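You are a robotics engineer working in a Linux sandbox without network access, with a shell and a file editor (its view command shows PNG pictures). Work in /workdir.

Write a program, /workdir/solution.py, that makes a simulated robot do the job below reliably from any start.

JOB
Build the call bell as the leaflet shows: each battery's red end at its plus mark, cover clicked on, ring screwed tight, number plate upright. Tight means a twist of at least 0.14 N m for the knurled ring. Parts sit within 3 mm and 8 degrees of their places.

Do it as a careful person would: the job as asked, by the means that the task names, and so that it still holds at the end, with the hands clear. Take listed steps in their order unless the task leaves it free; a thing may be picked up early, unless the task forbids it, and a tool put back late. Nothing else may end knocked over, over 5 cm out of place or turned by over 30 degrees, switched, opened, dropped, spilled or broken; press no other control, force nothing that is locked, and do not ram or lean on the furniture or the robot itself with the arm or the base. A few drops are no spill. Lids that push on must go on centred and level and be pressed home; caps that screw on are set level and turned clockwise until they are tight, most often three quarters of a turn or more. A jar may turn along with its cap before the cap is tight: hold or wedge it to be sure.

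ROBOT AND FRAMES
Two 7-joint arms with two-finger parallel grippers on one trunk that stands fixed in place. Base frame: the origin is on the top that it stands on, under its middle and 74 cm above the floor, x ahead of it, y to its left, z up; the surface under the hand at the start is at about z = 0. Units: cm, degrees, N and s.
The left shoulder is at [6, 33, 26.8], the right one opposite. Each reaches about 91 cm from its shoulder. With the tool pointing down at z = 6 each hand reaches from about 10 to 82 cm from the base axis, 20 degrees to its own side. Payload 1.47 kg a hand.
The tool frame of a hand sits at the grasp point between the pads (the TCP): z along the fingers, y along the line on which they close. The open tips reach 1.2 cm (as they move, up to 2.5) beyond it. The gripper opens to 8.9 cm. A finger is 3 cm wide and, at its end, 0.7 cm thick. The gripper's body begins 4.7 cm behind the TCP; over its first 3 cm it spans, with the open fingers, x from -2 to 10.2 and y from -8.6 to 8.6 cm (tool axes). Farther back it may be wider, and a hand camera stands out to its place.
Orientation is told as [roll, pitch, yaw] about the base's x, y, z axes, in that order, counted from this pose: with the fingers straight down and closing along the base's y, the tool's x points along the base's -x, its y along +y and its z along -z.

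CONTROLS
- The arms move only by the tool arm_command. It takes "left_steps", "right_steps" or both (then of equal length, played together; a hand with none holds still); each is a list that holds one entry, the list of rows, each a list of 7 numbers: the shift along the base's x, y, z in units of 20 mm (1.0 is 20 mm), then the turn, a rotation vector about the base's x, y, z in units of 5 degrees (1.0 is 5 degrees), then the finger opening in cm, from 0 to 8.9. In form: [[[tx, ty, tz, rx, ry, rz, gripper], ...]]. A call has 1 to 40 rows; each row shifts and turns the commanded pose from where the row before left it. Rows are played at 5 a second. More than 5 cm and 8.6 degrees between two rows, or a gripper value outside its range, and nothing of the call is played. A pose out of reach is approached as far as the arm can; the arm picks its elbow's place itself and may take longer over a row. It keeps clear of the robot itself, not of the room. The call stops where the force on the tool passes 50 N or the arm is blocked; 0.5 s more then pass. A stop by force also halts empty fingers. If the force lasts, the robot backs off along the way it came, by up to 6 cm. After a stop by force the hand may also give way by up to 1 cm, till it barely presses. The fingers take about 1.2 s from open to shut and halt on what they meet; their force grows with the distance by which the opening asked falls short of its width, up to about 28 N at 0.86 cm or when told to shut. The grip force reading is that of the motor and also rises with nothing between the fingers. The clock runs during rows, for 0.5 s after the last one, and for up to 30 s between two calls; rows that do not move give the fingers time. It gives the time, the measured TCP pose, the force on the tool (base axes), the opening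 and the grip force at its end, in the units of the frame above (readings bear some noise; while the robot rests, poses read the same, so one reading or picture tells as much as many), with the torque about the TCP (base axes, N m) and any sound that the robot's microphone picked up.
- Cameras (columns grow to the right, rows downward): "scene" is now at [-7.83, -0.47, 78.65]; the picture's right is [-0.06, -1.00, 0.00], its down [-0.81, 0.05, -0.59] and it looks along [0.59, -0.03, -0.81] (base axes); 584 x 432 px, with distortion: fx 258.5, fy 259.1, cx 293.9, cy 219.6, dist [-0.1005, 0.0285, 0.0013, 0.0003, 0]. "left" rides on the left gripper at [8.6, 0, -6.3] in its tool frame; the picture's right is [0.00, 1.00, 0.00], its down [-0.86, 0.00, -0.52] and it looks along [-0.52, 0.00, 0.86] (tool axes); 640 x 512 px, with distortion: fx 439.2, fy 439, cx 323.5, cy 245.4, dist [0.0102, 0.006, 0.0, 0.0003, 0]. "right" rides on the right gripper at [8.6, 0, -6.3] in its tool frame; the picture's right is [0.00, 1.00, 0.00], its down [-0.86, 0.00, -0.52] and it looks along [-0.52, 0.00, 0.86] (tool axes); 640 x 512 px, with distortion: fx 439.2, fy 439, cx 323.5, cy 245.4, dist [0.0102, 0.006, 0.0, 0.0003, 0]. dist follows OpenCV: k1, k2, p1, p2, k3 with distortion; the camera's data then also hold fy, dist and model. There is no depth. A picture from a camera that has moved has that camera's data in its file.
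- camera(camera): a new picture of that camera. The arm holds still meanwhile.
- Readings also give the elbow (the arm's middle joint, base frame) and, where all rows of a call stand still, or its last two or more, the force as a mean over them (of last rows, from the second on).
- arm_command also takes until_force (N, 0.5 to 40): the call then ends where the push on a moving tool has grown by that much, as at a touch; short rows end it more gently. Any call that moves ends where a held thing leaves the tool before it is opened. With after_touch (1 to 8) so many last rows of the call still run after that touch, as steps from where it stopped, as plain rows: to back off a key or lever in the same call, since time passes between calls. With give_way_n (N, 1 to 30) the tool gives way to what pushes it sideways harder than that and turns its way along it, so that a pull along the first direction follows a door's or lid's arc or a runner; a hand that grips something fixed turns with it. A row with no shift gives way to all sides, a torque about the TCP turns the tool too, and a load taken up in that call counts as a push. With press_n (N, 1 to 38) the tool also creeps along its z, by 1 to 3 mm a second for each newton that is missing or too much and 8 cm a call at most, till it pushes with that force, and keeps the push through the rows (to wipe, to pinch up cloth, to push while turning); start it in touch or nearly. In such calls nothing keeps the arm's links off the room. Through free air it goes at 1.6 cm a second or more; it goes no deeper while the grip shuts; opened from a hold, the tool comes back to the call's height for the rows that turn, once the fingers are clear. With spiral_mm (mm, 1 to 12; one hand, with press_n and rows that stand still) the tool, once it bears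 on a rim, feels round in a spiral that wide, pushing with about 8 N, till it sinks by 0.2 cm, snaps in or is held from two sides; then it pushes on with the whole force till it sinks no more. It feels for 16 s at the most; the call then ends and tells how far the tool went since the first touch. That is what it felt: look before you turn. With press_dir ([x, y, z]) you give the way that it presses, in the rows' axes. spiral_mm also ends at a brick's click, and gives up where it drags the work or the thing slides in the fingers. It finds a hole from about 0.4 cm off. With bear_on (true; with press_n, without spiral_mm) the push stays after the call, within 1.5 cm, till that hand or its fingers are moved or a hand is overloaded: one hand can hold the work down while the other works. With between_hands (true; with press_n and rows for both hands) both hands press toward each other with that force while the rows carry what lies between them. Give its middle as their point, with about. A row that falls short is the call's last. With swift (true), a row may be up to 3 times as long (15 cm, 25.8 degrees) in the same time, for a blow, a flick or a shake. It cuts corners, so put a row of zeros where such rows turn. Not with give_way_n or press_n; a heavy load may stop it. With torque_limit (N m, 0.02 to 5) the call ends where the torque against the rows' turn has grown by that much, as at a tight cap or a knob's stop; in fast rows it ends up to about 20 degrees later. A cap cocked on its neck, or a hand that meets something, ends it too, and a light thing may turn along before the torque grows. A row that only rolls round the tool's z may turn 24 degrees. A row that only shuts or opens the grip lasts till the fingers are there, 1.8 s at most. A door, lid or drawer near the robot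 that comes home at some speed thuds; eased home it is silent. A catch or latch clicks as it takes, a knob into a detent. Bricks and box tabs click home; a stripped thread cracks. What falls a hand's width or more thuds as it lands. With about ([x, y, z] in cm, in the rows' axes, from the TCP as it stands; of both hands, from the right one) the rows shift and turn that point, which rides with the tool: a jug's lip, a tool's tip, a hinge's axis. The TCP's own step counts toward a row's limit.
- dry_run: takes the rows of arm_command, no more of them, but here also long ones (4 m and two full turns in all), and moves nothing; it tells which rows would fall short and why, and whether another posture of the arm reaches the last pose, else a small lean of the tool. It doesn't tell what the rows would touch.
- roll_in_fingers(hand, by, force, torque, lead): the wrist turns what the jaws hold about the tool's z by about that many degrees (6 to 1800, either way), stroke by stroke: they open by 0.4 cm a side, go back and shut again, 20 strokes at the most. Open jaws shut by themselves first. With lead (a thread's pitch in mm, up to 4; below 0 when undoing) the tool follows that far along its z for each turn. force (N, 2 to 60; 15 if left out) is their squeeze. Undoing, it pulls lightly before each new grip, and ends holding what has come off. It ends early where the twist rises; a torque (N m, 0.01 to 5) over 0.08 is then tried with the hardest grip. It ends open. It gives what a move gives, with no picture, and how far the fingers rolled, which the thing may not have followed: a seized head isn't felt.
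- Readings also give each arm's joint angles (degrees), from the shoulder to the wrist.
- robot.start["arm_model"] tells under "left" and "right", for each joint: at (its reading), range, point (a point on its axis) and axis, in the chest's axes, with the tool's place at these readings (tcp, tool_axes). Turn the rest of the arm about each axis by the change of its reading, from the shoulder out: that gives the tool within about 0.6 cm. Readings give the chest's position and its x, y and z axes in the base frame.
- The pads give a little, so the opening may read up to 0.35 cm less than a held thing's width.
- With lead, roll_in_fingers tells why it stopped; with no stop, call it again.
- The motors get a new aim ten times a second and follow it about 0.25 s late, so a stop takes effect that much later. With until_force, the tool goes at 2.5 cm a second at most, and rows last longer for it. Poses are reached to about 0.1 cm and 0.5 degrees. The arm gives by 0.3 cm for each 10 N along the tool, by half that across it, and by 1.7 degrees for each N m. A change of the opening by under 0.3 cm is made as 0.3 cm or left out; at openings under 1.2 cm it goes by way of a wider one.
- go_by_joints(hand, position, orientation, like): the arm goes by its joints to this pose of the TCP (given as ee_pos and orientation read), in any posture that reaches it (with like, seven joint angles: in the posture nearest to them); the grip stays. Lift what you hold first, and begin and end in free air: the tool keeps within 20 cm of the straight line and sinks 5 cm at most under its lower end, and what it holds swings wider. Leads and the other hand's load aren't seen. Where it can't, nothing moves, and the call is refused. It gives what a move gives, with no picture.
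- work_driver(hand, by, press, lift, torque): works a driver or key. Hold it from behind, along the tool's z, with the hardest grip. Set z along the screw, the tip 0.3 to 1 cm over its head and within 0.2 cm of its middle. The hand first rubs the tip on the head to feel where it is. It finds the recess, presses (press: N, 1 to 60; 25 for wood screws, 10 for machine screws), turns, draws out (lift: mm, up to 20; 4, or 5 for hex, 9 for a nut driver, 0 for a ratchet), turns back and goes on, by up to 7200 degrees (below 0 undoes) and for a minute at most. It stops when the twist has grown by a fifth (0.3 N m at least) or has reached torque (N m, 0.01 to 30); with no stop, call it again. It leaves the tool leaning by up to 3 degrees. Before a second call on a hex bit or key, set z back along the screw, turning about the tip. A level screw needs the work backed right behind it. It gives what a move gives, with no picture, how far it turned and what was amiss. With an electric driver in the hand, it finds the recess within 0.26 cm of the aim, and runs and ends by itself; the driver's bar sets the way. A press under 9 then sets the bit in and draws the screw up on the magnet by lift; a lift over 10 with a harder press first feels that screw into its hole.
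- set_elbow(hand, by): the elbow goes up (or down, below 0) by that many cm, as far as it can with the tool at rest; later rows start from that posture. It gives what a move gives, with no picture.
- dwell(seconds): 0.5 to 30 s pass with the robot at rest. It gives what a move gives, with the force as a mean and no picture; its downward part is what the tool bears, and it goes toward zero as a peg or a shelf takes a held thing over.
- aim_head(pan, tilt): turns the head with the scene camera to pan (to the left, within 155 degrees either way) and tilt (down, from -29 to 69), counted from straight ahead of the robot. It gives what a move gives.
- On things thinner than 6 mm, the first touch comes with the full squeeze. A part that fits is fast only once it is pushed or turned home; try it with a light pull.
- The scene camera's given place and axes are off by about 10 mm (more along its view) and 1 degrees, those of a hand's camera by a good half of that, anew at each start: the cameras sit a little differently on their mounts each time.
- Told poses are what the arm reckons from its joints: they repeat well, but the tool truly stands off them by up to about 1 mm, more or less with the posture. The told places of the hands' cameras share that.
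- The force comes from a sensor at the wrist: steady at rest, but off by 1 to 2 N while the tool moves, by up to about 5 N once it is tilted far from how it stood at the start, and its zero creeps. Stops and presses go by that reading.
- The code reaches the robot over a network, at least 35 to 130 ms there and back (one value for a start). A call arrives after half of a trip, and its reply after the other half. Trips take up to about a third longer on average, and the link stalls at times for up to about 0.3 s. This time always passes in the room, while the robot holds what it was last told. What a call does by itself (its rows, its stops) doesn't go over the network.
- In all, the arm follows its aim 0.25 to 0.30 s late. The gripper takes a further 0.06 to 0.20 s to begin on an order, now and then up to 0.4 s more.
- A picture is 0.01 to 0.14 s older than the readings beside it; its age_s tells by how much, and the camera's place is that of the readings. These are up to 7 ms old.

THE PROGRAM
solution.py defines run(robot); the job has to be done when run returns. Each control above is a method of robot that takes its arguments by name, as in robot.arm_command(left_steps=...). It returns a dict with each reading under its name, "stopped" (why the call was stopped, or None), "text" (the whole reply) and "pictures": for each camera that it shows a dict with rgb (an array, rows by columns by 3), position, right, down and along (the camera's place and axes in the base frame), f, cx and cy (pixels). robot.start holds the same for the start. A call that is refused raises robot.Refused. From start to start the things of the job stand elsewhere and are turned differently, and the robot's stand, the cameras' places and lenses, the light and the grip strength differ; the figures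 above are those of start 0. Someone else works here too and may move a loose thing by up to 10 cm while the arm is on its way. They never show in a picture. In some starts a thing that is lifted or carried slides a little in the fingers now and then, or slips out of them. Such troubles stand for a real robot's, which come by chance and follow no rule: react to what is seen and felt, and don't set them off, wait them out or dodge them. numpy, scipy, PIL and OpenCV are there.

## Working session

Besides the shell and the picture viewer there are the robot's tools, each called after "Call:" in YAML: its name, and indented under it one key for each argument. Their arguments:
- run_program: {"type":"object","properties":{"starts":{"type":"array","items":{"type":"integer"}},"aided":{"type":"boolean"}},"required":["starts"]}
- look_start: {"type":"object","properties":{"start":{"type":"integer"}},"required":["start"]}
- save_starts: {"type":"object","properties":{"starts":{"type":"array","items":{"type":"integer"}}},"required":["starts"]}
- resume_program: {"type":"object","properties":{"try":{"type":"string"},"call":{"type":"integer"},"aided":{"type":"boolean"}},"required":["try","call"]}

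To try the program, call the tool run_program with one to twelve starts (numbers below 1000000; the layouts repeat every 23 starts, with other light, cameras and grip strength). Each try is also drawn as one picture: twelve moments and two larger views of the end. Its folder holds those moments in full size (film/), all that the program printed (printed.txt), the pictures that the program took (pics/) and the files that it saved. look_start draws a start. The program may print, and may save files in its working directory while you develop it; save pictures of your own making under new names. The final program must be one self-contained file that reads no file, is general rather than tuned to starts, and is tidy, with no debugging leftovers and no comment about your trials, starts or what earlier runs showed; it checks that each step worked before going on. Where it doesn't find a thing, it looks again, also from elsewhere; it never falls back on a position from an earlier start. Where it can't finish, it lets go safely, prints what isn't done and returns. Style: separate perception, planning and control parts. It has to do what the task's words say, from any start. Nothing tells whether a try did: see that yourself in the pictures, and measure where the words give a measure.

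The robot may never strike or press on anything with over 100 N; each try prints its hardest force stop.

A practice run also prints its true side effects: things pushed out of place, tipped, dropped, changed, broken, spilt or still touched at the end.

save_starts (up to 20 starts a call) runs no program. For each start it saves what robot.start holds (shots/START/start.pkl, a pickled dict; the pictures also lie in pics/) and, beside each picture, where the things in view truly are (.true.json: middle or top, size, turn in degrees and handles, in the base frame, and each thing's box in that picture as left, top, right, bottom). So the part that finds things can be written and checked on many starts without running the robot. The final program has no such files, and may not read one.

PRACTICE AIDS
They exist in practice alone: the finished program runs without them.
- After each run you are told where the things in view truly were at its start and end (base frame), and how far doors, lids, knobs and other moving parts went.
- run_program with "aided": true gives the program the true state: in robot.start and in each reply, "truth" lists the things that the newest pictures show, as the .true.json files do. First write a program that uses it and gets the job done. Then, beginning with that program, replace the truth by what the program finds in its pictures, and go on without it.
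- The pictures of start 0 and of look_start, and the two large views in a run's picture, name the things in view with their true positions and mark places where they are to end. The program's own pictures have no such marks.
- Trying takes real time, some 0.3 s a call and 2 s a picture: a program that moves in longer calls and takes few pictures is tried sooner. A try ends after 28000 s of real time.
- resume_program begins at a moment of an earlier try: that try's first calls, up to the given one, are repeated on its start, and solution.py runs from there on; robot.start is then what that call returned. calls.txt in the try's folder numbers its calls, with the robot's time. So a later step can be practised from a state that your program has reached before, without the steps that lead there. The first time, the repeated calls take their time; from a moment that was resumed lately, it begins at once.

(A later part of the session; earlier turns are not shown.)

```bash
cd /workdir && cat src/e_control.py src/g_job.py
```

```text
# ======================================================================================
# Control
# ======================================================================================

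STILL = np.zeros(6)
GIVE = 0.05  # cm by which the arm yields to each newton
DOWNWARD = [0.0, 0.0, -1.0]


class Link:
    """The line to the robot; it keeps the newest readings and what the microphone has picked up."""

    def __init__(self, robot):
        self.robot, self.readings = robot, robot.start
        self.heard = ""

    def call(self, name, **arguments):
        try:
            reply = getattr(self.robot, name)(**arguments)
        except self.robot.Refused as refusal:
            raise NoWay(f"{name} was refused: {refusal}") from None
        if "left_ee_pos" in reply:
            self.readings = reply
        self.heard += " ".join(line for line in reply["text"].splitlines() if line.startswith("heard"))
        return reply


class Arm:
    """One arm with its gripper, and what that holds."""

    FLIP = turn(y=180)

    def __init__(self, link, hand):
        self.link, self.hand = link, hand
        self.chain = Chain(link.robot.start, hand)
        self.rest = self.joints
        self.order = WIDE_OPEN
        self.load = self.grip = self.hold = None
        self.slid = False

    def read(self, name):
        return np.array(self.link.readings[f"{self.hand}_{name}"], float)

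    @property
    def tool(self):
        axes = Rotation.from_euler("xyz", self.read("orientation"), degrees=True).as_matrix()
        return pose(self.read("ee_pos"), axes) @ self.FLIP

    @property
    def joints(self):
        return self.read("joint angles")

    @property
    def opening(self):
        return float(self.read("grip_width"))

    def holds(self, width):
        """Whether the fingers have halted on something of that width."""
        return max(width - 0.65, 0.12) < self.opening < width + 0.35

    def unload(self):
        """Gives up the load, and returns it."""
        part, self.load = self.load, None
        part.imprint = None
        return part

    def track_load(self):
        """Keeps the load's pose with the tool's, and notices when it has gone."""
        if self.load is not None:
            self.load.frame = self.tool @ self.hold
            if not self.holds(self.grip.width):
                part = self.unload()
                part.frame = standing(*part.frame[:2, 3], 0, yaw_of(part.frame))
                raise Trouble(f"the {part.kind} slipped out of the fingers")

    def play(self, steps, **options):
        """Plays rows of shifts and turns; tells why they were stopped, or None."""
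        rows = [[*(step[:3] / 2).tolist(), *(step[3:] / 5).tolist(), float(self.order)] for step in np.array(steps, float)]
        for first in range(0, len(rows), 40):
            stopped = self.link.call("arm_command", **{f"{self.hand}_steps": [rows[first:first + 40]]}, **options)["stopped"]
            self.track_load()
            if stopped:
                return stopped
        return None

    def line(self, goal, speed=10.0, **options):
        """Moves the tool straight to the goal at about speed cm a second."""
        offset, spin = difference(goal, self.tool)
        count = int(np.ceil(max(np.linalg.norm(offset) * 5 / speed, np.linalg.norm(spin) / 5, 1)))
        return self.play([np.r_[offset, spin] / count] * count + [STILL], **options)

    def rise(self, height, speed=6.0):
        return self.line(shift(z=height) @ self.tool, speed)

    def settle(self, goal):
        """Moves to the goal in free air and corrects what is left."""
        for _ in range(3):
            offset, spin = difference(goal, self.tool)
            if np.linalg.norm(offset * (1, 1, 0.4)) < 0.06 and np.linalg.norm(spin) < 0.6:
                break
            if self.line(goal, 3.0, until_force=12):
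                raise Trouble(f"the {self.hand} hand met something on its way")

    def feel(self, goal, speed=0.6, force=4.5):
        """Moves slowly towards the goal till something is touched; tells how far above the goal the tool ends."""
        self.line(goal, speed, until_force=force)
        return self.tool[2, 3] - goal[2, 3]

    def press(self, force):
        """Pushes down ever harder, up to that force."""
        self.line(shift(z=-1.5 * GIVE * force - 1.0) @ self.tool, 0.8, until_force=force)

    def wiggle_in(self, force):
        """Feels round for the way in, pushes down with that force and eases off; tells how low the tool came."""
        idle = self.read("ft_force")[2]
        self.play([STILL] * 10, press_n=force, press_dir=DOWNWARD, spiral_mm=2.5)
        height = self.tool[2, 3]
        self.play([np.r_[GIVE * np.clip(self.read("ft_force")[2] - idle - 2, 0, 50) * UP, 0, 0, 0] / 2] * 2)
        return height

    def open(self, opening):
        self.order = min(opening, WIDE_OPEN)
        if abs(self.opening - self.order) > 0.1:
            self.play([STILL] * 2)

    def go(self, joints):
        """Goes to a posture by the joints or, where that is refused, along the same way by rows."""
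        tool = self.chain.forward(joints)[0][0]
        angles = Rotation.from_matrix((tool @ self.FLIP)[:3, :3]).as_euler("xyz", degrees=True)
        try:
            stopped = self.link.call("go_by_joints", hand=self.hand, position=tool[:3, 3].tolist(),
                                     orientation=angles.tolist(), like=np.asarray(joints).tolist())["stopped"]
            self.track_load()
        except NoWay:
            way = self.chain.forward(np.linspace(self.joints, joints, int(np.abs(joints - self.joints).sum() / 7) + 9))[0]
            steps = np.array([np.r_[difference(b, a)] for a, b in zip(way, way[1:])])
            steps = np.repeat(steps / 2, 2, axis=0) if np.linalg.norm(steps[:, :3], axis=1).max() > 4.5 else steps
            stopped = self.play([*steps, STILL])
        if stopped:
            raise Trouble(f"the {self.hand} arm was stopped: {stopped}")
        if np.linalg.norm(self.tool[:3, 3] - tool[:3, 3]) > 1.5:
            raise NoWay(f"the {self.hand} arm fell short")


class Mover:
    """Takes one arm at a time through free air; the other one waits at its rest."""

    def __init__(self, planner):
        self.planner, self.arms = planner, planner.arms
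        self.active = self.arms[0]

    def clear_view(self):
        """Lifts both hands and takes them to rests at the sides."""
        for arm in self.arms:
            arm.rise(max(0.0, 38 - arm.tool[2, 3]), 12)
            arm.rest = arm.joints
        for arm in reversed(self.arms):
            self.follow(arm, arm.chain.postures(rest_pose(arm)[None])[0])
            arm.rest = arm.joints

    def follow(self, arm, postures):
        """Goes to the first of the postures to which there is a clear way; tells which one that was."""
        for index, joints in enumerate(postures[:6]):
            stops = self.planner.route(arm, joints)
            if stops is not None:
                try:
                    for stop in stops:
                        arm.go(stop)
                    return index
                except NoWay:
                    continue
        raise NoWay(f"there is no clear way for the {arm.hand} arm")

    def park(self):
        if np.abs(self.active.joints - self.active.rest).max() > 10:
            self.follow(self.active, [self.active.rest])

    def travel(self, arm, postures):
        if arm is not self.active and len(postures):
            self.park()
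            self.active = arm
        return self.follow(arm, postures)

    def by_turns(self):
        """The arms, the working one first."""
        return sorted(self.arms, key=lambda arm: arm is not self.active)


# ======================================================================================
# The job: building the bell
# ======================================================================================

STEPS = ("battery", "battery", "cover", "module", "button", "ring", "plate")
TIGHT_RING = shift(*COLLAR, 1.5)
TWIST = 0.24


class Builder:
    """Fits the parts one after the other, and checks each."""

    def __init__(self, robot):
        self.link, self.world = Link(robot), World()
        self.planner = Planner(self.world, [Arm(self.link, "left"), Arm(self.link, "right")])
        self.mover = Mover(self.planner)
        self.scout = Scout(self.link, self.mover)
        self.foot = self.scout.foot
        self.seats, self.todo, self.restaged = {}, list(STEPS), set()

    def build(self):
        self.seats = seats(self.scout.survey())
        while self.todo:
            part = self.world.first(self.todo[0])
            if part is None:
                raise Trouble(f"no {self.todo[0]} was found")
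            self.scout.mount(part, self.fit(part))
            self.todo.pop(0)

    def fit(self, part):
        """Brings a part to its seat and makes it fast there, over again where that fails; returns the seat."""
        failures = 0
        for _ in range(12):
            arm = self.mover.active
            try:
                if arm.load is None:
                    self.scout.locate(part, self.seats[part.kind])
                    seat = self.seat_under(part)
                    if seat is not None:
                        return self.fasten(part, seat)
                    arm, failures, self.link.heard = self.pick(part), 0, ""
                if failures >= (1 if arm.slid else 3) or not self.put(arm):
                    self.set_aside(arm)
                    failures = 0
            except Trouble as trouble:
                print(f"{part.kind}: {trouble}")
                failures += 1
        raise Trouble(f"the {part.kind} could not be fitted")

    def goals(self, part):
        return [goal for seat in self.seats[part.kind] for goal in alike(part, self.foot.frame @ seat)]

    def seat_under(self, part):
        """The seat in which the part sits, or on which it only needs to be pressed home; else None."""
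        for seat in self.seats[part.kind]:
            side, height, angle = misfit(part, self.foot.frame @ seat)
            print("   misfit %.2f %.2f %.1f" % (side, height, angle))  # DEV
            limits = {"battery": (0.4, 1.1, 16), "cover": (0.3, 1.0, 8), "button": (0.16, 0.2, 7), "ring": (0.25, 0.3, 5)}
            if all(np.array([side, height, angle]) < limits.get(part.kind, (0.22, 0.2, 6))) and height > -0.6:
                return seat
        return None

    def pick(self, part):
        """Takes a part with the arm and the grip that suit it best; returns the arm."""
        plans = self.planner.transfers(self.mover.by_turns(), part, self.goals(part), self.planner.free_places(part, self.foot))
        print("plans", [(p.arm.hand, round(p.cost, 1), p.grip.cost) for p in plans[:4]])  # DEV
        for _, arm, grip, joints in plans[:6]:
            try:
                self.scout.prepare(arm)
                arm.open(grip.wide)
                self.mover.travel(arm, [joints])
                break
            except NoWay:
                continue
        else:
            raise Trouble("there is no way to get hold of it")
        self.scout.check_part(arm, part)
        grasp, lift = part.frame @ grip.grasp, part.frame[:3, 2]
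        above = pose(PICK_LIFT * lift) @ grasp
        try:
            arm.settle(above)
            if arm.feel(grasp, 1.5, 5) > 0.25:
                raise Trouble("the fingers met something on the way down")
            arm.open(0.0)
            if not arm.holds(grip.width):
                raise Trouble("the fingers did not close on it")
        except Trouble:
            arm.open(grip.wide)
            arm.line(above, 6)
            raise
        offset = apply(inverse(arm.tool), grasp[:3, 3]) * (1, 0, 1)
        arm.load, arm.grip, arm.hold = part, grip, pose(offset) @ grip.hold
        self.scout.note_load(arm)
        arm.line(above, 5)
        return arm

    def put(self, arm):
        """Brings the load to its seat; tells whether its grip would do for that."""
        part = arm.load
        cost, goal, joints = self.planner.placing(arm, part, arm.grip, self.goals(part))
        print("   placing %.1f" % cost)  # DEV
        if cost > (7 if part.kind != "plate" and part not in self.restaged else 99):
            return False
        seat, entry = inverse(self.foot.frame) @ goal, HANDLING[part.kind].entry
        self.mover.travel(arm, [joints])
        for height in (entry + 0.5, entry + 0.3):
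            self.scout.check_foot(arm, self.scout.check_load(arm))
            goal = self.foot.frame @ seat @ inverse(arm.hold)
            arm.settle(pose(goal[:3, 3] * (1, 1, 0) + UP * max(arm.tool[2, 3], goal[2, 3] + height), goal[:3, :3]))
            arm.settle(shift(z=height) @ goal)
        self.insert(arm, goal)
        self.let_go(arm)
        return True

    def insert(self, arm, goal):
        """Lowers the load into its seat, feeling for the way in where it catches."""
        handling = HANDLING[arm.load.kind]
        height = arm.feel(shift(z=-1.0) @ goal) - 1.0
        print("   first touch %.2f" % height)  # DEV
        if height > 0.2 and handling.push:
            height = arm.wiggle_in(handling.push) - goal[2, 3]
            print("   after spiral %.2f" % height)  # DEV
        if not -0.45 < height < handling.enough:
            arm.line(shift(z=handling.entry + 2.5) @ goal, 5)
            raise Trouble("it did not go into its seat")

    def let_go(self, arm):
        part = arm.unload()
        arm.open(arm.grip.loose)
        arm.rise(part.shape.top - HANDLING[part.kind].tips + 2.0)

    def set_aside(self, arm):
        """Puts the load down on a free place; the plate, which would fall over, is only stood there to square it."""
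        part = arm.load
        cost, goal, joints = self.planner.placing(arm, part, arm.grip, self.planner.free_places(part, self.foot))
        if cost == np.inf:
            raise Trouble("there is no free place for it")
        self.mover.travel(arm, [joints])
        self.restaged.add(part)
        goal = goal @ inverse(arm.hold)
        if arm.feel(shift(z=1.5) @ goal, 2.5) < 0.2:
            arm.feel(shift(z=-1.5) @ goal, 0.8)
        if part.kind != "plate":
            return self.let_go(arm)
        arm.press(14)
        arm.hold = inverse(arm.tool) @ standing(*part.frame[:2, 3], 0, yaw_of(part.frame))
        self.scout.note_load(arm, 0.8)
        arm.rise(3.0)

    def set_down(self, arm):
        """Puts the load down on whatever is right below it."""
        arm.feel(shift(z=-arm.load.frame[2, 3] - 0.6) @ arm.tool, 2.0)
        self.let_go(arm)

    def fasten(self, part, seat):
        """Does what a part needs once it is on its seat; returns the seat in which it ends."""
        if part.kind == "ring":
            self.tighten(part)
            return TIGHT_RING
        if part.kind in ("battery", "cover"):
            self.press_home(part, seat)
        self.seats[part.kind] = [other for other in self.seats[part.kind] if other is not seat]
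        return seat

    def press_home(self, part, seat):
        """Presses on the middle of a part with the shut fingertips, and checks that it is down."""
        arm = self.mover.active
        top = apply(self.foot.frame @ seat, part.shape.top * UP)
        presses = self.planner.presses(arm, top, [part])
        arm.open(0.0)
        tool = presses[self.mover.travel(arm, [joints for _, joints in presses])][0]
        arm.settle(shift(z=1.5) @ tool)
        print("   touch %.2f" % (arm.feel(shift(z=-0.3) @ tool) - 0.3))  # DEV
        arm.press(30)
        if part.kind == "cover" and "snap" not in self.link.heard:
            arm.press(40)
        print("   pressed %.2f" % (arm.tool[2, 3] - tool[2, 3]), self.link.heard)  # DEV
        arm.line(shift(z=3) @ tool, 4)
        arm.open(5.0)
        self.scout.locate(part, [])
        side, height, angle = misfit(part, self.foot.frame @ seat)
        print("   misfit %.2f %.2f %.1f" % (side, height, angle))  # DEV
        if side > 0.25 or height > 0.2 or angle > 6:
            raise Trouble("it is not home yet")

    def tighten(self, ring):
        """Screws the ring down, stroke by stroke, till the twist shows that it is tight."""
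        grip = Grip(ring)
        opening, turned = grip.width + 0.75, 0
        for _ in range(14):
            ring.frame = self.foot.frame @ shift(*COLLAR, max(1.9 - 0.4 * turned / 800, 1.7))
            plans = [(*self.planner.stroke(arm, ring, grip, opening), arm) for arm in self.mover.by_turns()]
            angle, tool, joints, arm = max(plans, key=lambda plan: plan[0] + 120 * (plan[3] is self.mover.active))
            if angle < 45:
                raise Trouble("no hand has room to turn it")
            self.scout.prepare(arm)
            arm.open(opening)
            grasp = inverse(self.foot.frame) @ tool
            self.mover.travel(arm, [joints])
            self.scout.check_foot(arm, self.scout.snap(arm))
            tool = self.foot.frame @ grasp
            arm.settle(shift(z=2.0) @ tool)
            try:
                if arm.feel(tool, 1.5, 5) > 0.3:
                    raise Trouble("the fingers met something on the way down")
                arm.open(0.0)
                if not arm.holds(grip.width):
                    raise Trouble("the fingers did not close on it")
                idle = arm.read("moment")[2]
                stopped = arm.play([(0, 0, 0, 0, 0, -6)] * (angle // 6), press_n=9, torque_limit=TWIST)
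                twist = arm.read("moment")[2] - idle
            finally:
                arm.open(opening)
                arm.rise(4.0)
            turned += angle
            print("   stroke", angle, turned, "twist %.2f" % twist, stopped)  # DEV
            if stopped:
                return
        raise Trouble("it does not get tight")

    def finish(self):
        """Lets go of what is still held and takes the hands clear."""
        arm = self.mover.active
        for step in (self.set_aside, self.set_down):
            with suppress(Trouble):
                if arm.load is not None:
                    step(arm)
        with suppress(Trouble):
            self.mover.park()


def run(robot):
    builder = Builder(robot)
    try:
        builder.build()
        print("The call bell is built.")
    except Trouble as trouble:
        print(f"Not done: {', '.join(builder.todo)} ({trouble})")
    builder.finish()
```

```bash
cd /workdir && cat src/a_geometry.py dev.py lab.py
```

```text
"""Builds the call bell: batteries, cover, radio module, button, ring and number plate.

Lengths are in cm, angles in degrees, forces in N. A pose is a 4 x 4 matrix.
The parts of the program: geometry and models, perception, planning, control, and the job itself.
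"""
import copy
from collections import namedtuple
from contextlib import suppress
from functools import lru_cache

import cv2
import numpy as np
from scipy.ndimage import distance_transform_edt
from scipy.sparse.csgraph import dijkstra
from scipy.spatial import cKDTree
from scipy.spatial.transform import Rotation


class Trouble(Exception):
    """A step did not work out."""


class NoWay(Trouble):
    """The arm cannot get there."""


# ======================================================================================
# Geometry
# ======================================================================================

UP = np.array([0.0, 0.0, 1.0])


def pose(position=(0, 0, 0), axes=None):
    result = np.eye(4)
    result[:3, 3] = position
    if axes is not None:
        result[:3, :3] = axes
    return result


def shift(x=0.0, y=0.0, z=0.0):
    return pose((x, y, z))


def turn(x=0.0, y=0.0, z=0.0):
    """The turn by a rotation vector."""
    return pose(axes=cv2.Rodrigues(np.radians([x, y, z]))[0])


def nudge(vector):
    """The pose for three shifts and a rotation vector."""
    result = turn(*vector[3:6])
    result[:3, 3] = vector[:3]
    return result


def inverse(frame):
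    return pose(-frame[:3, :3].T @ frame[:3, 3], frame[:3, :3].T)


def apply(frames, points):
    """Points, given in a frame (or in each of many), in that frame's parent."""
    points = np.asarray(points, float)
    if frames.ndim == 2:
        return points @ frames[:3, :3].T + frames[:3, 3]
    return points @ frames[:, :3, :3].swapaxes(1, 2) + frames[:, None, :3, 3]


def unit(vectors):
    return vectors / np.maximum(np.linalg.norm(vectors, axis=-1, keepdims=True), 1e-9)


def angle_between(a, b):
    return np.degrees(np.arccos(np.clip((unit(a) * unit(b)).sum(-1), -1, 1)))


def difference(goal, start):
    """The shift and the rotation vector, in the parent's axes, that lead from start to goal."""
    spin = Rotation.from_matrix(goal[:3, :3] @ start[:3, :3].T).as_rotvec(degrees=True)
    return goal[:3, 3] - start[:3, 3], spin


def turned_about(point, spin, frame):
    """The frame turned about a point by a rotation vector."""
    return pose(point) @ turn(*spin) @ pose(-np.asarray(point)) @ frame


def yaw_of(frame):
    return np.degrees(np.arctan2(frame[1, 0], frame[0, 0]))


def standing(x, y, z=0.0, yaw=0.0):
    return shift(x, y, z) @ turn(z=yaw)


def grid(*ranges):
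    """All combinations of the values in the ranges, one to a row."""
    return np.stack(np.meshgrid(*ranges, indexing="ij"), -1).reshape(-1, len(ranges))


def circle(count):
    angles = np.arange(count) * 2 * np.pi / count
    return np.c_[np.cos(angles), np.sin(angles), np.zeros(count)]


def along_line(a, b, spacing):
    """Points spread between a and b, and the line's direction for each."""
    count = max(1, int(round(np.linalg.norm(b - a) / spacing)))
    share = (np.arange(count)[:, None] + 0.5) / count
    return a + share * (b - a), np.tile(unit(b - a), (count, 1))


def slab_span(origin, steps, half):
    """Where the rays origin + t * step enter and leave the box of these half sizes."""
    steps = np.where(np.abs(steps) < 1e-9, 1e-9, steps)
    first, second = (-half - origin) / steps, (half - origin) / steps
    return np.minimum(first, second).max(1), np.maximum(first, second).min(1)


class Solid:
    """A simple body; its frame places it in the thing that it is part of."""

    def __init__(self, frame):
        self.frame, self.back = frame, inverse(frame)

    def moved(self, frame):
        result = copy.copy(self)
        Solid.__init__(result, frame @ self.frame)
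        return result


class Box(Solid):
    """A box between given bounds in x, y and z."""

    def __init__(self, xs, ys, zs):
        bounds = np.array([xs, ys, zs], float)
        super().__init__(pose(bounds.mean(1)))
        self.half = np.abs(bounds[:, 1] - bounds[:, 0]) / 2

    def corners(self, swell=0.0):
        return apply(self.frame, grid(*[(-h, h) for h in self.half + swell]))

    def skin(self, spacing):
        """Points that cover the surface."""
        points = grid(*[np.linspace(-h, h, int(np.ceil(2 * h / spacing)) + 1) for h in self.half])
        return apply(self.frame, points[(np.abs(points) > self.half - 1e-6).any(1)])

    def distance(self, points):
        gap = np.abs(apply(self.back, points)) - self.half
        return np.linalg.norm(np.maximum(gap, 0), axis=-1) + np.minimum(gap.max(-1), 0)

    def hides(self, eye, points, swell):
        """Which points the box, grown by swell, hides from the eye."""
        origin = apply(self.back, eye)
        enter, leave = slab_span(origin, apply(self.back, points) - origin, self.half + swell)
        return (enter < leave) & (enter < 1) & (leave > 0)

    def edges(self, eye, spacing):
        """The edges that face the eye, as pairs of points and directions."""
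        origin = apply(self.back, eye)
        lines = []
        for axis in range(3):
            i, j = (axis + 1) % 3, (axis + 2) % 3
            for a, b in grid((-1, 1), (-1, 1)):
                if a * origin[i] > self.half[i] or b * origin[j] > self.half[j]:
                    ends = np.zeros((2, 3))
                    ends[:, [axis, i, j]] = [(-1, a, b), (1, a, b)]
                    lines.append(along_line(*apply(self.frame, ends * self.half), spacing))
        return lines


class Drum(Solid):
    """A cylinder along z, hollow if it has a bore."""

    def __init__(self, radius, zs, centre=(0, 0), bore=0.0):
        super().__init__(shift(*centre, np.mean(zs)))
        self.radius, self.bore, self.half = radius, bore, abs(zs[1] - zs[0]) / 2

    def corners(self):
        rim = self.radius * circle(32)
        return apply(self.frame, np.r_[rim - self.half * UP, rim + self.half * UP])

    def skin(self, spacing):
        rim = self.radius * circle(max(6, int(2 * np.pi * self.radius / spacing)))
        heights = np.linspace(-self.half, self.half, int(np.ceil(2 * self.half / spacing)) + 1)
        return apply(self.frame, np.concatenate([rim + height * UP for height in heights]))

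    def distance(self, points):
        local = apply(self.back, points)
        side = np.hypot(local[..., 0], local[..., 1]) - self.radius
        end = np.abs(local[..., 2]) - self.half
        return np.hypot(np.maximum(side, 0), np.maximum(end, 0)) + np.minimum(np.maximum(side, end), 0)

    def hides(self, eye, points, swell):
        origin = apply(self.back, eye)
        steps = apply(self.back, points) - origin
        enter, leave = slab_span(origin[2:], steps[:, 2:], self.half + swell)
        enter, leave = np.maximum(enter, 0), np.minimum(leave, 1)
        nearest = -(steps[:, :2] @ origin[:2]) / np.maximum((steps[:, :2] ** 2).sum(1), 1e-9)
        inner, first, last = (np.linalg.norm(origin[:2] + t[:, None] * steps[:, :2], axis=1)
                              for t in (np.clip(nearest, enter, leave), enter, leave))
        return (enter < leave) & (inner < self.radius + swell) & (np.maximum(first, last) > self.bore - swell)

    def edges(self, eye, spacing):
        origin = apply(self.back, eye)
        lines = []
        for side in (-1, 1):
            open_end = side * origin[2] > self.half
            for radius in (self.radius, self.bore) if open_end and self.bore else (self.radius,):
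                out = circle(max(8, int(2 * np.pi * radius / spacing)))
                out = out[open_end | (out @ origin > radius)]
                lines.append((radius * out + side * self.half * UP, np.cross(UP, out)))
        reach = np.hypot(*origin[:2])
        if reach > self.radius:
            for angle in np.arctan2(origin[1], origin[0]) + np.arccos(self.radius / reach) * np.array([-1, 1]):
                middle = self.radius * np.array([np.cos(angle), np.sin(angle), 0])
                lines.append(along_line(middle - self.half * UP, middle + self.half * UP, spacing))
        return [(apply(self.frame, points), directions @ self.frame[:3, :3].T) for points, directions in lines]


class Mark:
    """A line that shows on a thing and runs through these points."""

    def __init__(self, points):
        self.points = np.array(points, float)

    def corners(self):
        return self.points

    def skin(self, spacing):
        return np.concatenate([points for points, _ in self.edges(None, spacing)])

    def edges(self, eye, spacing):
        return [along_line(a, b, spacing) for a, b in zip(self.points, self.points[1:])]




# ---- development wrapper (not part of the final program) ----
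import pickle as _pickle, time as _time
np.set_printoptions(precision=2, suppress=True, linewidth=200)
import builtins as _b
_log = None; _P = []
def print(*a, **k):
    global _log
    if _log is None: _log = open('log.txt', 'w', buffering=1)
    _b.print(*a, file=_log)
    if str(a[0]).startswith(('Not done', 'The call bell')): _b.print(*a)
class _Proxy:
    def __init__(s, robot):
        s._r = robot; s.start = robot.start; s.Refused = robot.Refused; s.last = robot.start; s.n = 0; s.calls = 0; s.tag = ''; s.cpu = _time.process_time()
    def __getattr__(s, name):
        def call(**k):
            s.calls += 1
            cpu = _time.process_time() - s.cpu
            try:
                o = getattr(s._r, name)(**k)
            except s.Refused as e:
                print('   #%d %s REFUSED %s' % (s.calls, name, str(e)[:200]), np.array(k.get('position', [0])), np.array(k.get('like', [0]))); raise
            if 'left_ee_pos' in o: s.last = o
            if name == 'camera':
                s.truth = o.get('truth'); s.n += 1; c = k['camera']; p = dict(o['pictures'][c])
                cv2.imwrite('v%03d.png' % s.n, p.pop('rgb')[:, :, ::-1])
                _pickle.dump(dict(camera=c, picture=p, truth=o.get('truth'), tag=s.tag, last={a: b for a, b in s.last.items() if a not in ('pictures', 'truth', 'arm_model')}), open('v%03d.pkl' % s.n, 'wb'))
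                print('   #%d picture %d %s cpu %.1f' % (s.calls, s.n, c, cpu))
            elif name in ('arm_command', 'go_by_joints'):
                h = k.get('hand') or ('left' if 'left_steps' in k else 'right')
                extra = [l[:230].replace('the force on the tool changed by as much as was asked; the commanded pose now lies on the row\'s line, as far along as the tool go','TOUCH') for l in o['text'].split('\n') if not l.startswith(('left_', 'right_', 'clock', 'chest', 'head')) and 'joints allow' not in l and not l.startswith('stops so far')]
                opts = {a: b for a, b in k.items() if a not in ('left_steps', 'right_steps', 'hand', 'position', 'orientation', 'like')}
                print('   #%d t%.0f cpu%.1f %s %s' % (s.calls, o['clock'], cpu, name[:2], h[0]), o[h + '_ee_pos'], o[h + '_orientation'], 'F', o[h + '_ft_force'], 'Mz', o[h + '_moment'][2], 'w', o[h + '_grip_width'],
                      *(['q', np.round(o[h + '_joint angles']).astype(int).tolist(), 'dq', int(np.abs(np.array(o[h + '_joint angles']) - k['like']).max())] if 'like' in k else []), opts or '', extra or '')
            s.cpu = _time.process_time()
            return o
        return call
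_run = run
def run(robot):
    _pickle.dump({a: b for a, b in robot.start.items() if a != 'pictures'}, open('start.pkl', 'wb'))
    try:
        _P.append(_Proxy(robot)); _run(_P[0])
    except Exception:
        import traceback; print(traceback.format_exc()); raise
_transfers = Planner.transfers
def _dump(self, arms, part, goals, asides):
    link = arms[0].link; w = self.world
    _pickle.dump(dict(things=[(t.kind, t.frame) for t in w.things], part=w.things.index(part), cloth=None if w.cloth is None else w.cloth.data, goals=goals,
                      rests=[a.rest for a in self.arms], last={a: b for a, b in link.readings.items() if a not in ('pictures', 'truth', 'arm_model')}), open('state%03d.pkl' % link.robot.calls, 'wb'))
    return _transfers(self, arms, part, goals, asides)
Planner.transfers = _dump
_fit_load, _imprint = fit_load, take_imprint
_loads = []
def _note(tag, part, view, before):
    _loads.append(dict(tag=tag, kind=part.kind, n=_P[0].n, before=before, after=part.frame, error=view.camera.error, imprint=part.imprint)); _pickle.dump(_loads, open('loads.pkl', 'wb'))
def fit_load(part, view):
    before = part.frame; r = _fit_load(part, view); _note('fit', part, view, before); _truth(part); return r
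def take_imprint(part, view, *a):
    before = part.frame; _imprint(part, view, *a); _note('imprint', part, view, before); _truth(part)
_NAMES = {'bell battery': 'battery', 'battery cover': 'cover', 'radio module': 'module', 'bell button': 'button', 'knurled ring': 'ring', 'table number plate': 'plate'}
def _truth(part):
    c = [np.array(t['centre']) - part.middle for t in _P[0].truth or [] if _NAMES.get(t['name']) == part.kind]
    if c: print('      true-est', min(c, key=np.linalg.norm))
import sys,time
from data import *
from mont import mont
_src=''.join(open(f).read() for f in sorted(glob.glob('src/*.py')))
exec(compile(_src,'ALL','exec')); open('ALL','w').write(_src)
np.set_printoptions(precision=2,suppress=True,linewidth=200)
exec(open('collect.py').read().split('def run')[0])
def tool_of(l,h): return pose(l[h+'_ee_pos'],Rotation.from_euler('xyz',l[h+'_orientation'],degrees=True).as_matrix())@turn(y=180)
def session(run):
    D=load(run); cams={}; V=[]; T=[]; st=pickle.load(open(run+'/start.pkl','rb')); ch={h:Chain(st,h) for h in('left','right')}
    for d in D:
        c=d['camera']; l=d['last']
        cams.setdefault(c,Camera(None if c=='scene' else inverse(tool_of(l,c))@told_pose(d['picture']))); v=View(cams[c],d['picture'],l.get(c+'_grip_width')); v.robot_bodies=[b for h in ch for b in ch[h].bodies(np.array(l[h+'_joint angles']))[:1 if h==c else None]]+[m.corners() for m in MAST]; v.tag=d['tag']; v.name=c; v.file=d['file']; v.last=l; V.append(v)
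        for t in d['truth'] or []:
            if not any(u['name']==t['name'] and np.linalg.norm(np.subtract(u['centre'],t['centre']))<1 for u in T): T.append(t)
    return cams,V,T
def draw(view,things,others=(),box=None,zoom=2,gamma=.7,size=None):
    im=cv2.imread(view.file); 
    if box is None:
        c=view.project(things[0].middle); r=size or int(things[0].shape.reach*view.focal[0]/np.linalg.norm(things[0].middle-view.eye)*1.2); box=(int(c[0]-r),int(c[1]-r),2*r,2*r); zoom=zoom*190/(2*r)
    M=np.array([[zoom,0,(.5-box[0])*zoom-.5],[0,zoom,(.5-box[1])*zoom-.5]])
    im=cv2.warpAffine((255*(im/255.)**gamma).astype(np.uint8),M,(int(box[2]*zoom),int(box[3]*zoom)),flags=cv2.INTER_CUBIC)
    for t in things:
        P,_=outline(t,view,[o for o in list(others)+list(things) if o is not t])
        for u in view.project(apply(t.frame,P))@M[:,:2].T+M[:,2]: cv2.circle(im,tuple(int(x*16) for x in u),16,(255,255,0),-1,cv2.LINE_AA,4)
    return im

import re
def replay(run):
    """session with the cameras calibrated as in the log"""
    cams,V,T=session(run); hand=None
    for l in open(run+'/log.txt'):
        m=re.search(r'picture \d+ (\w+)',l)
        if m: hand=m.group(1)
        if l.startswith('calibrate'):
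            e=np.array(re.findall(r'\[(.*?)\]',l)[1].replace(',',' ').split(),float); cams[hand].error=nudge(e); cams[hand].calibrated=True
    for h,c in cams.items(): c.table=table_colour([v for v in V if v.camera is c][:4])
    return cams,[None]+V
def truths(view,kind=None):
    T=pickle.load(open(view.file[:-4]+'.pkl','rb'))['truth'] or []
    return [t for t in from_truth([t for t in T if 'centre' in t]).things if kind in(None,t.kind)]
def sheet(ims,name,cols=4):
    ims=list(ims); ims+=[ims[0]*0]*(-len(ims)%cols); cv2.imwrite('v/'+name,np.vstack([np.hstack(ims[i:i+cols]) for i in range(0,len(ims),cols)]))
def recal(run):
    """session with the cameras calibrated by the fingers"""
    import io,contextlib,os
    cams,V,T=session(run)
    for h,c in cams.items():
        vs=[v for v in V if v.camera is c]
        if h=='scene': c.table=table_colour(vs); continue
        M=np.mean([inverse(tool_of(v.last,h))@v.told for v in vs],0); c.mount=pose(M[:3,3],Rotation.from_matrix(M[:3,:3]).as_matrix())
        for v in vs: v.tool=v.told@inverse(c.mount)
        c.table=table_colour(vs[:4])
        with contextlib.redirect_stdout(io.StringIO()): calibrate(c,[v for v in vs if v.opening>8.8][:4])
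    return cams,[None]+V
```

```bash
cd /workdir && cat src/b_models.py
```

```text
# ======================================================================================
# Models: the things of the kit, the gripper and the arms
# ======================================================================================

class Shape:
    """What a kind of thing is made of, in its own frame.

    solids show their edges, marks are outlines on them, studs only stand in the way;
    paint gives points that look like each colour from above and from the sides;
    a soft shape shows only its silhouette; mistakes are the turns by which a first guess may be off;
    a round shape has an axis, 0 for x or 2 for z.
    """

    def __init__(self, solids, paint, marks=(), studs=(), soft=False, mistakes=(0,), axis=None):
        self.solids, self.marks, self.studs = list(solids), list(marks), list(studs)
        self.paint = {colour: np.array(points, float) for colour, points in paint.items()}
        self.soft, self.mistakes, self.axis = soft, mistakes, axis
        self.corners = np.concatenate([piece.corners() for piece in self.solids or self.marks])
        self.middle = (self.corners.min(0) + self.corners.max(0)) / 2
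        self.top = self.corners[:, 2].max()
        self.reach = np.linalg.norm(self.corners - self.middle, axis=1).max()
        self.skin = np.concatenate([piece.skin(1.2) for piece in self.solids or self.marks])


def around(centre, half):
    return centre - half, centre + half


def rings(*circles):
    return np.concatenate([radius * circle(12) + height * UP for radius, height in circles])


def spread_over(half_x, half_y, heights, count=5):
    return grid(np.linspace(-half_x, half_x, count), np.linspace(-half_y, half_y, count), heights)


HOLDER, COLLAR, SLOT = (3.7, -1.2), (-3.7, -1.2), (0.0, 3.9)
FLOOR = 1.4
BAYS = (HOLDER[0] - 1.35, HOLDER[0] + 1.35)


def posts(bays, y, zs):
    """The eight posts that keep two batteries from rolling."""
    return [Box(around(bay + dx, 0.15), around(y + dy, 0.3), zs) for bay, dx, dy in grid(bays, (-0.9, 0.9), (-1.8, 1.8))]


def foot_shape(fitted=()):
    """The foot with the parts that have been fitted to it, given as pairs of a shape and its seat."""
    base = Box(around(0, 7.46), around(0, 4.97), (0.22, 1.3))
    holder = Box(around(HOLDER[0], 2.46), around(HOLDER[1], 2.86), (FLOOR, 1.66))
    slot = Box(around(SLOT[0], 3.25), around(SLOT[1], 0.6), (FLOOR, 2.35))
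    mouth = Mark(grid(around(SLOT[0], 2.96), around(SLOT[1], 0.3), [2.35])[[0, 1, 3, 2, 0]])
    solids, studs = [base, holder, slot, Drum(2.36, (FLOOR, 1.96), COLLAR, 2.02)], posts(BAYS, HOLDER[1], (1.7, 2.4))
    studs += [Box(around(bay, 0.45), around(HOLDER[1] + end, 0.1), (1.7, 2.7)) for bay, end in grid(BAYS, (-2.62, 2.62))]
    top = spread_over(6.7, 4.2, [1.3], 7)
    top = top[(holder.distance(top) > 1.0) & (np.linalg.norm(top[:, :2] - COLLAR, axis=1) > 3.0 * bool(fitted))]
    paint = {"dark": top} if fitted else {"dark": top, "white": spread_over(1.9, 0.8, [1.7], 4) + (*HOLDER, 0)}
    for shape, seat in fitted:
        (solids if "grey" in shape.paint else studs).extend(solid.moved(seat) for solid in shape.solids)
        if "grey" in shape.paint:
            paint["grey"] = apply(seat, shape.paint["grey"])
    return Shape(solids, paint, [mouth], studs, mistakes=(0, 60, 120, 180, 240, 300) if fitted else (0,))


def battery_shape():
    """A battery that lies along x, with its red end ahead."""
    axle = shift(z=0.7) @ turn(y=90)
    paint = {"dark": apply(axle, rings((0.35, -2), (0.35, -1), (0.35, 0.1))), "red": apply(axle, rings((0.35, 1.4), (0.35, 2)))}
    return Shape([Drum(0.68, zs).moved(axle) for zs in ((-2.44, 0.83), (0.83, 2.44))], paint, axis=0)


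def leaflet_shape():
    slope, length = np.degrees(np.arctan2(9.65, 26.5)), np.hypot(9.65, 26.5)
    sheets = [Box((-21, 21), (-0.05, 0.05), (-length, 0)).moved(shift(z=26.5) @ turn(x=side * slope)) for side in (-1, 1)]
    face = grid(np.linspace(-19.5, 19.5, 9), [0], np.linspace(-12.5, 12.5, 6))
    return Shape(sheets, {"print": np.concatenate([apply(sheet.frame, face) for sheet in sheets])})


def fingers_shape():
    """The wide open fingers in the tool frame, with the outline that they show to the hand camera."""
    lines = np.array([[(-1.603, 4.523, -1.48), (-1.611, 4.523, 0.52)], [(-0.903, 4.523, 1.216), (0.997, 4.523, 1.224)],
                      [(1.397, 4.72, 1.214), (1.397, 5.08, 1.214)], [(1.514, 5.216, 0.632), (1.517, 5.216, -0.168)]])
    return Shape([], {"dark": grid((-1.1, 0, 1.1), (-4.55, 4.55), (-1, 0, 0.9))},
                 [Mark(line * (1, side, 1)) for line in lines for side in (-1, 1)])


SHAPES = {
    "fingers": fingers_shape(),
    "foot": foot_shape(),
    "battery": battery_shape(),
    "cover": Shape([Box(around(0, 2.78), around(0, 3.18), (0, 2.15))], {"grey": spread_over(2.4, 2.8, [2.15])},
                   mistakes=(0, 30, 60, 90, 120, 150)),
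    "module": Shape([Drum(1.95, (0.08, 1.6)), Drum(0.29, (1.6, 2.0))], {"green": rings((1.65, 0.35), (1.65, 1.3), (1, 1))}, axis=2),
    "button": Shape([Drum(1.96, (0.03, 0.18)), Drum(1.56, (0.18, 1.44))], {"red": rings((1.7, 0.1), (1.3, 1.2), (1, 0.5))},
                    soft=True, axis=2),
    "ring": Shape([Drum(2.8, (0.03, 2.18), bore=1.65)], {"brass": rings((2.5, 0.4), (2.5, 1.9), (2.05, 2.15))}, axis=2),
    "plate": Shape([Box(around(0, 2.88), around(0, 0.24), (0, 5.98))], {"cream": spread_over(2.5, 0, [1.6, 3.5, 5.5, 5.9])}),
    "battery board": Shape([Box(around(0, 6.96), around(0, 9.47), (0, 0.96))], {"wood": spread_over(6.2, 8.7, [1], 7)},
                           studs=posts((-2.5, 2.5), -5, (1, 1.7)), mistakes=(0, 45, 90, 135)),
    "parts board": Shape([Box(around(0, 8.46), around(0, 9.46), (0, 0.96)), Box(around(0, 3.23), around(7.5, 0.58), (1, 1.97))],
                         {"wood": spread_over(7.7, 8.7, [1], 7)}, mistakes=range(0, 360, 45)),
    "leaflet": leaflet_shape(),
}
PARTS = ("battery", "cover", "module", "button", "ring", "plate")
STAND = shift(0, 7.5, 1.0)


class Thing:
    """A thing on the table, as far as the robot knows it; while it is held, the imprint stands for its outline."""

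    def __init__(self, kind, frame=None):
        self.kind, self.shape, self.frame = kind, SHAPES[kind], frame
        self.score, self.imprint = 0.0, None

    def at(self, frame):
        """The same thing in another pose."""
        result = copy.copy(self)
        result.frame = frame
        return result

    @property
    def middle(self):
        return apply(self.frame, self.shape.middle)

    def distance(self, points):
        local = apply(inverse(self.frame), points)
        return np.min([solid.distance(local) for solid in self.shape.solids + self.shape.studs], axis=0)

    def may_hide(self, eye, points):
        rays, to_middle = unit(points - eye), self.middle - eye
        return (np.linalg.norm(np.cross(rays, to_middle), axis=1) < self.shape.reach + 1).any()

    def hides(self, eye, points, swell):
        back = inverse(self.frame)
        eye, points = apply(back, eye), apply(back, points)
        return np.any([solid.hides(eye, points, swell) for solid in self.shape.solids + self.shape.studs], axis=0)


class World:
    """All that has been found on the table; up to the height unseen, there may be more."""

    def __init__(self):
        self.things = []
        self.cloth = None
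        self.unseen = 28.0

    def all(self, *kinds):
        return [thing for thing in self.things if thing.kind in kinds]

    def first(self, kind):
        return next(iter(self.all(kind)), None)

    def besides(self, *things):
        return [thing for thing in self.things if thing not in things]


MAST = [Drum(4.8, (0, 4.8)), Drum(4.2, (4.8, 8)), Box((-14, 7.1), (-2.6, 2.6), (8, 10.8)), Box((-10, 2.2), (-2.2, 2.2), (10.8, 70))]
WIDE_OPEN = 8.9
PAD_HALF = 1.55
CAMERA_MOUNT = shift(8.6, 0, -6.3) @ turn(y=-31.1) @ turn(z=90)


def tip_depth(opening):
    """How far the fingertips reach beyond the TCP; they swing on links."""
    return np.sqrt(5.5 ** 2 - ((opening - 1.9) / 2) ** 2) - 3.0


def finger_boxes(opening):
    tip, inner = tip_depth(opening), opening / 2
    boxes = []
    for side in (-1, 1):
        boxes.append(Box(around(0, PAD_HALF), side * np.array([inner, inner + 0.7]), (tip - 4.2, tip)))
        boxes.append(Box((-0.95, 0.95), side * np.array([inner + 0.7, inner + 1.25]), (tip - 4.2, tip - 1.0)))
    return boxes


def link_boxes(opening):
    tip, inner = tip_depth(opening), opening / 2
    return [Box((-1.9, 1.9), side * np.array([inner + 0.3, inner + 3.0]), (-4.7, tip - 3.4)) for side in (-1, 1)]


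def body_boxes(opening):
    knuckle = 5.5 + 0.35 * opening
    return link_boxes(opening) + [Box((-3.4, 3.4), (-5.2, 5.2), (-15, -4.7)), Box((-1.9, 1.9), (-knuckle, knuckle), (-9, -4.5)),
                                  Box((3.4, 11.1), (-1.9, 1.9), (-9.6, -5.5)), Box((-5.8, -3.4), (-2.5, 2.5), (-11, -7))]


@lru_cache
def fingertip_points(opening):
    """Points close together on the ends of the fingers, in the tool frame."""
    points = np.concatenate([box.skin(0.27) for box in finger_boxes(opening)[::2]])
    return points[points[:, 2] > tip_depth(opening) - 1.4]


@lru_cache
def gripper_points(opening):
    """Points on the fingers and points on the rest of the gripper, in the tool frame."""
    fingers = np.concatenate([box.skin(0.8) for box in finger_boxes(opening)])
    return fingers[fingers[:, 2] > tip_depth(opening) - 3], np.concatenate([box.skin(3.5) for box in body_boxes(opening)])


class Chain:
    """The kinematics of one arm."""

    def __init__(self, start, hand):
        model = start["arm_model"][hand]
        chest = pose(start["chest position"], np.transpose(start["chest axes"]))
        self.zero, self.limits = np.array(model["at"], float), np.array(model["range"], float)
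        self.points = apply(chest, model["point"])
        self.axes = unit(np.array(model["axis"], float) @ chest[:3, :3].T)
        self.tool = chest @ pose(model["tcp"], Rotation.from_matrix(np.transpose(model["tool_axes"])).as_matrix())
        self.shoulder = self.points[0]
        self.column = [Drum(radius, zs, self.shoulder[:2]) for radius, zs in ((6.4, (0, 1.3)), (5.0, (1.3, 14)), (6.5, (14, 33)))]

    def forward(self, joints):
        """For each row of joint angles: the tool's pose, the joints' places and their axes."""
        angles = np.radians(np.atleast_2d(joints) - self.zero)
        frames = np.tile(np.eye(4), (len(angles), 1, 1))
        points, axes = [], []
        for point, axis, angle in zip(self.points, self.axes, angles.T):
            points.append(frames[:, :3, :3] @ point + frames[:, :3, 3])
            axes.append(frames[:, :3, :3] @ axis)
            cross = np.cross(np.eye(3), axis)
            step = np.tile(np.eye(4), (len(angles), 1, 1))
            step[:, :3, :3] += np.sin(angle)[:, None, None] * cross + (1 - np.cos(angle))[:, None, None] * (cross @ cross)
            step[:, :3, 3] = point - step[:, :3, :3] @ point
            frames = frames @ step
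        return frames @ self.tool, np.stack(points, 1), np.stack(axes, 1)

    def solve(self, tools, seeds):
        """Joint angles near the seeds for each tool pose, and whether they reach it."""
        joints = np.array(np.broadcast_to(seeds, (len(tools), 7)), float)
        ease = np.array([1, 1, 0.3, 1, 0.6, 1, 1])
        for _ in range(24):
            now, points, axes = self.forward(joints)
            spin = Rotation.from_matrix(tools[:, :3, :3] @ now[:, :3, :3].swapaxes(1, 2)).as_rotvec()
            error = np.c_[tools[:, :3, 3] - now[:, :3, 3], 20 * spin]
            rates = np.concatenate([np.cross(axes, now[:, None, :3, 3] - points), 20 * axes], 2) * ease[:, None]
            gram = rates.swapaxes(1, 2) @ rates + 1.0 * np.eye(6)
            step = np.degrees((rates @ np.linalg.solve(gram, error[..., None]))[..., 0]) * ease
            joints += step * np.minimum(1, 20 / np.maximum(np.abs(step).max(1, keepdims=True), 1e-9))
            joints[:, 6] = (joints[:, 6] + 180) % 360 - 180
            joints[:, :6] = np.clip(joints[:, :6], self.limits[:6, 0] + 5, self.limits[:6, 1] - 5)
        elbow_free = (joints[:, 1] > -64) & (joints[:, 3] > 28) & (joints[:, 3] < 173)
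        return joints, (np.linalg.norm(error, axis=1) < 0.1) & (np.abs(joints[:, 6]) < self.limits[6, 1] - 8) & elbow_free

    def postures(self, tools):
        """Joint angles with the elbow up for each tool pose; close to the shoulder the wrist is turned over."""
        out = tools[:, :3, 3] - 12 * tools[:, :3, 2] - self.shoulder
        bearing = np.degrees(np.arctan2(out[:, 1], out[:, 0])) * np.sign(self.axes[0, 2])
        joints, reached = np.zeros((len(tools), 7)), np.zeros(len(tools), bool)
        for seed, limit in (((20, 0, 100, 0, 60), np.inf), ((-5, 0, 155, 150, -25), 32), ((-5, 0, 155, -150, -25), 32)):
            todo = ~reached & (np.hypot(out[:, 0], out[:, 1]) < limit)
            if todo.any():
                seeds = np.c_[bearing[todo], np.tile([*seed, 0], (todo.sum(), 1))]
                now, _, axes = self.forward(seeds)
                wanted, has = tools[todo, :3, 0], now[:, :3, 0]
                seeds[:, 6] = np.degrees(np.arctan2((np.cross(has, wanted) * axes[:, 6]).sum(1), (has * wanted).sum(1)))
                joints[todo], reached[todo] = self.solve(tools[todo], seeds)
        return joints, reached

    def spheres(self, joints):
        """Centres and radii of balls that cover the arm from the upper arm to the flange."""
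        tools, points, axes = self.forward(joints)
        elbow, wrist, flange = points[:, 3], points[:, 5], points[:, 6]
        bend = wrist + axes[:, 4] * ((elbow - wrist) * axes[:, 4]).sum(1, keepdims=True)
        centres = [(points[:, 0] + points[:, 2]) / 2, points[:, 2], elbow]
        centres += [bend + share * (wrist - bend) for share in (0, 0.2, 0.4, 0.6, 0.8, 1)]
        centres += [flange - depth * tools[:, :3, 2] for depth in (9.7, 5, 0.5)]
        return np.stack(centres, 1), np.array([8, 8, 9, 7, 6.5, 6.5, 6.5, 7, 7.5, 7, 6, 5.5])

    def bodies(self, joints):
        """Convex heaps of points that cover the arm, with its column and its gripper."""
        centres, radii = self.spheres(joints)
        ball = unit(grid((-1, 0, 1), (-1, 0, 1), (-1, 0, 1)))
        balls = [centre + radius * ball for centre, radius in zip([self.shoulder, *centres[0]], [8, *radii])]
        hand = apply(self.forward(joints)[0][0], np.concatenate(gripper_points(WIDE_OPEN)))
        column = np.concatenate([solid.corners() for solid in self.column])
        return [column, hand] + [np.r_[a, b] for a, b in zip(balls, balls[1:])]
```

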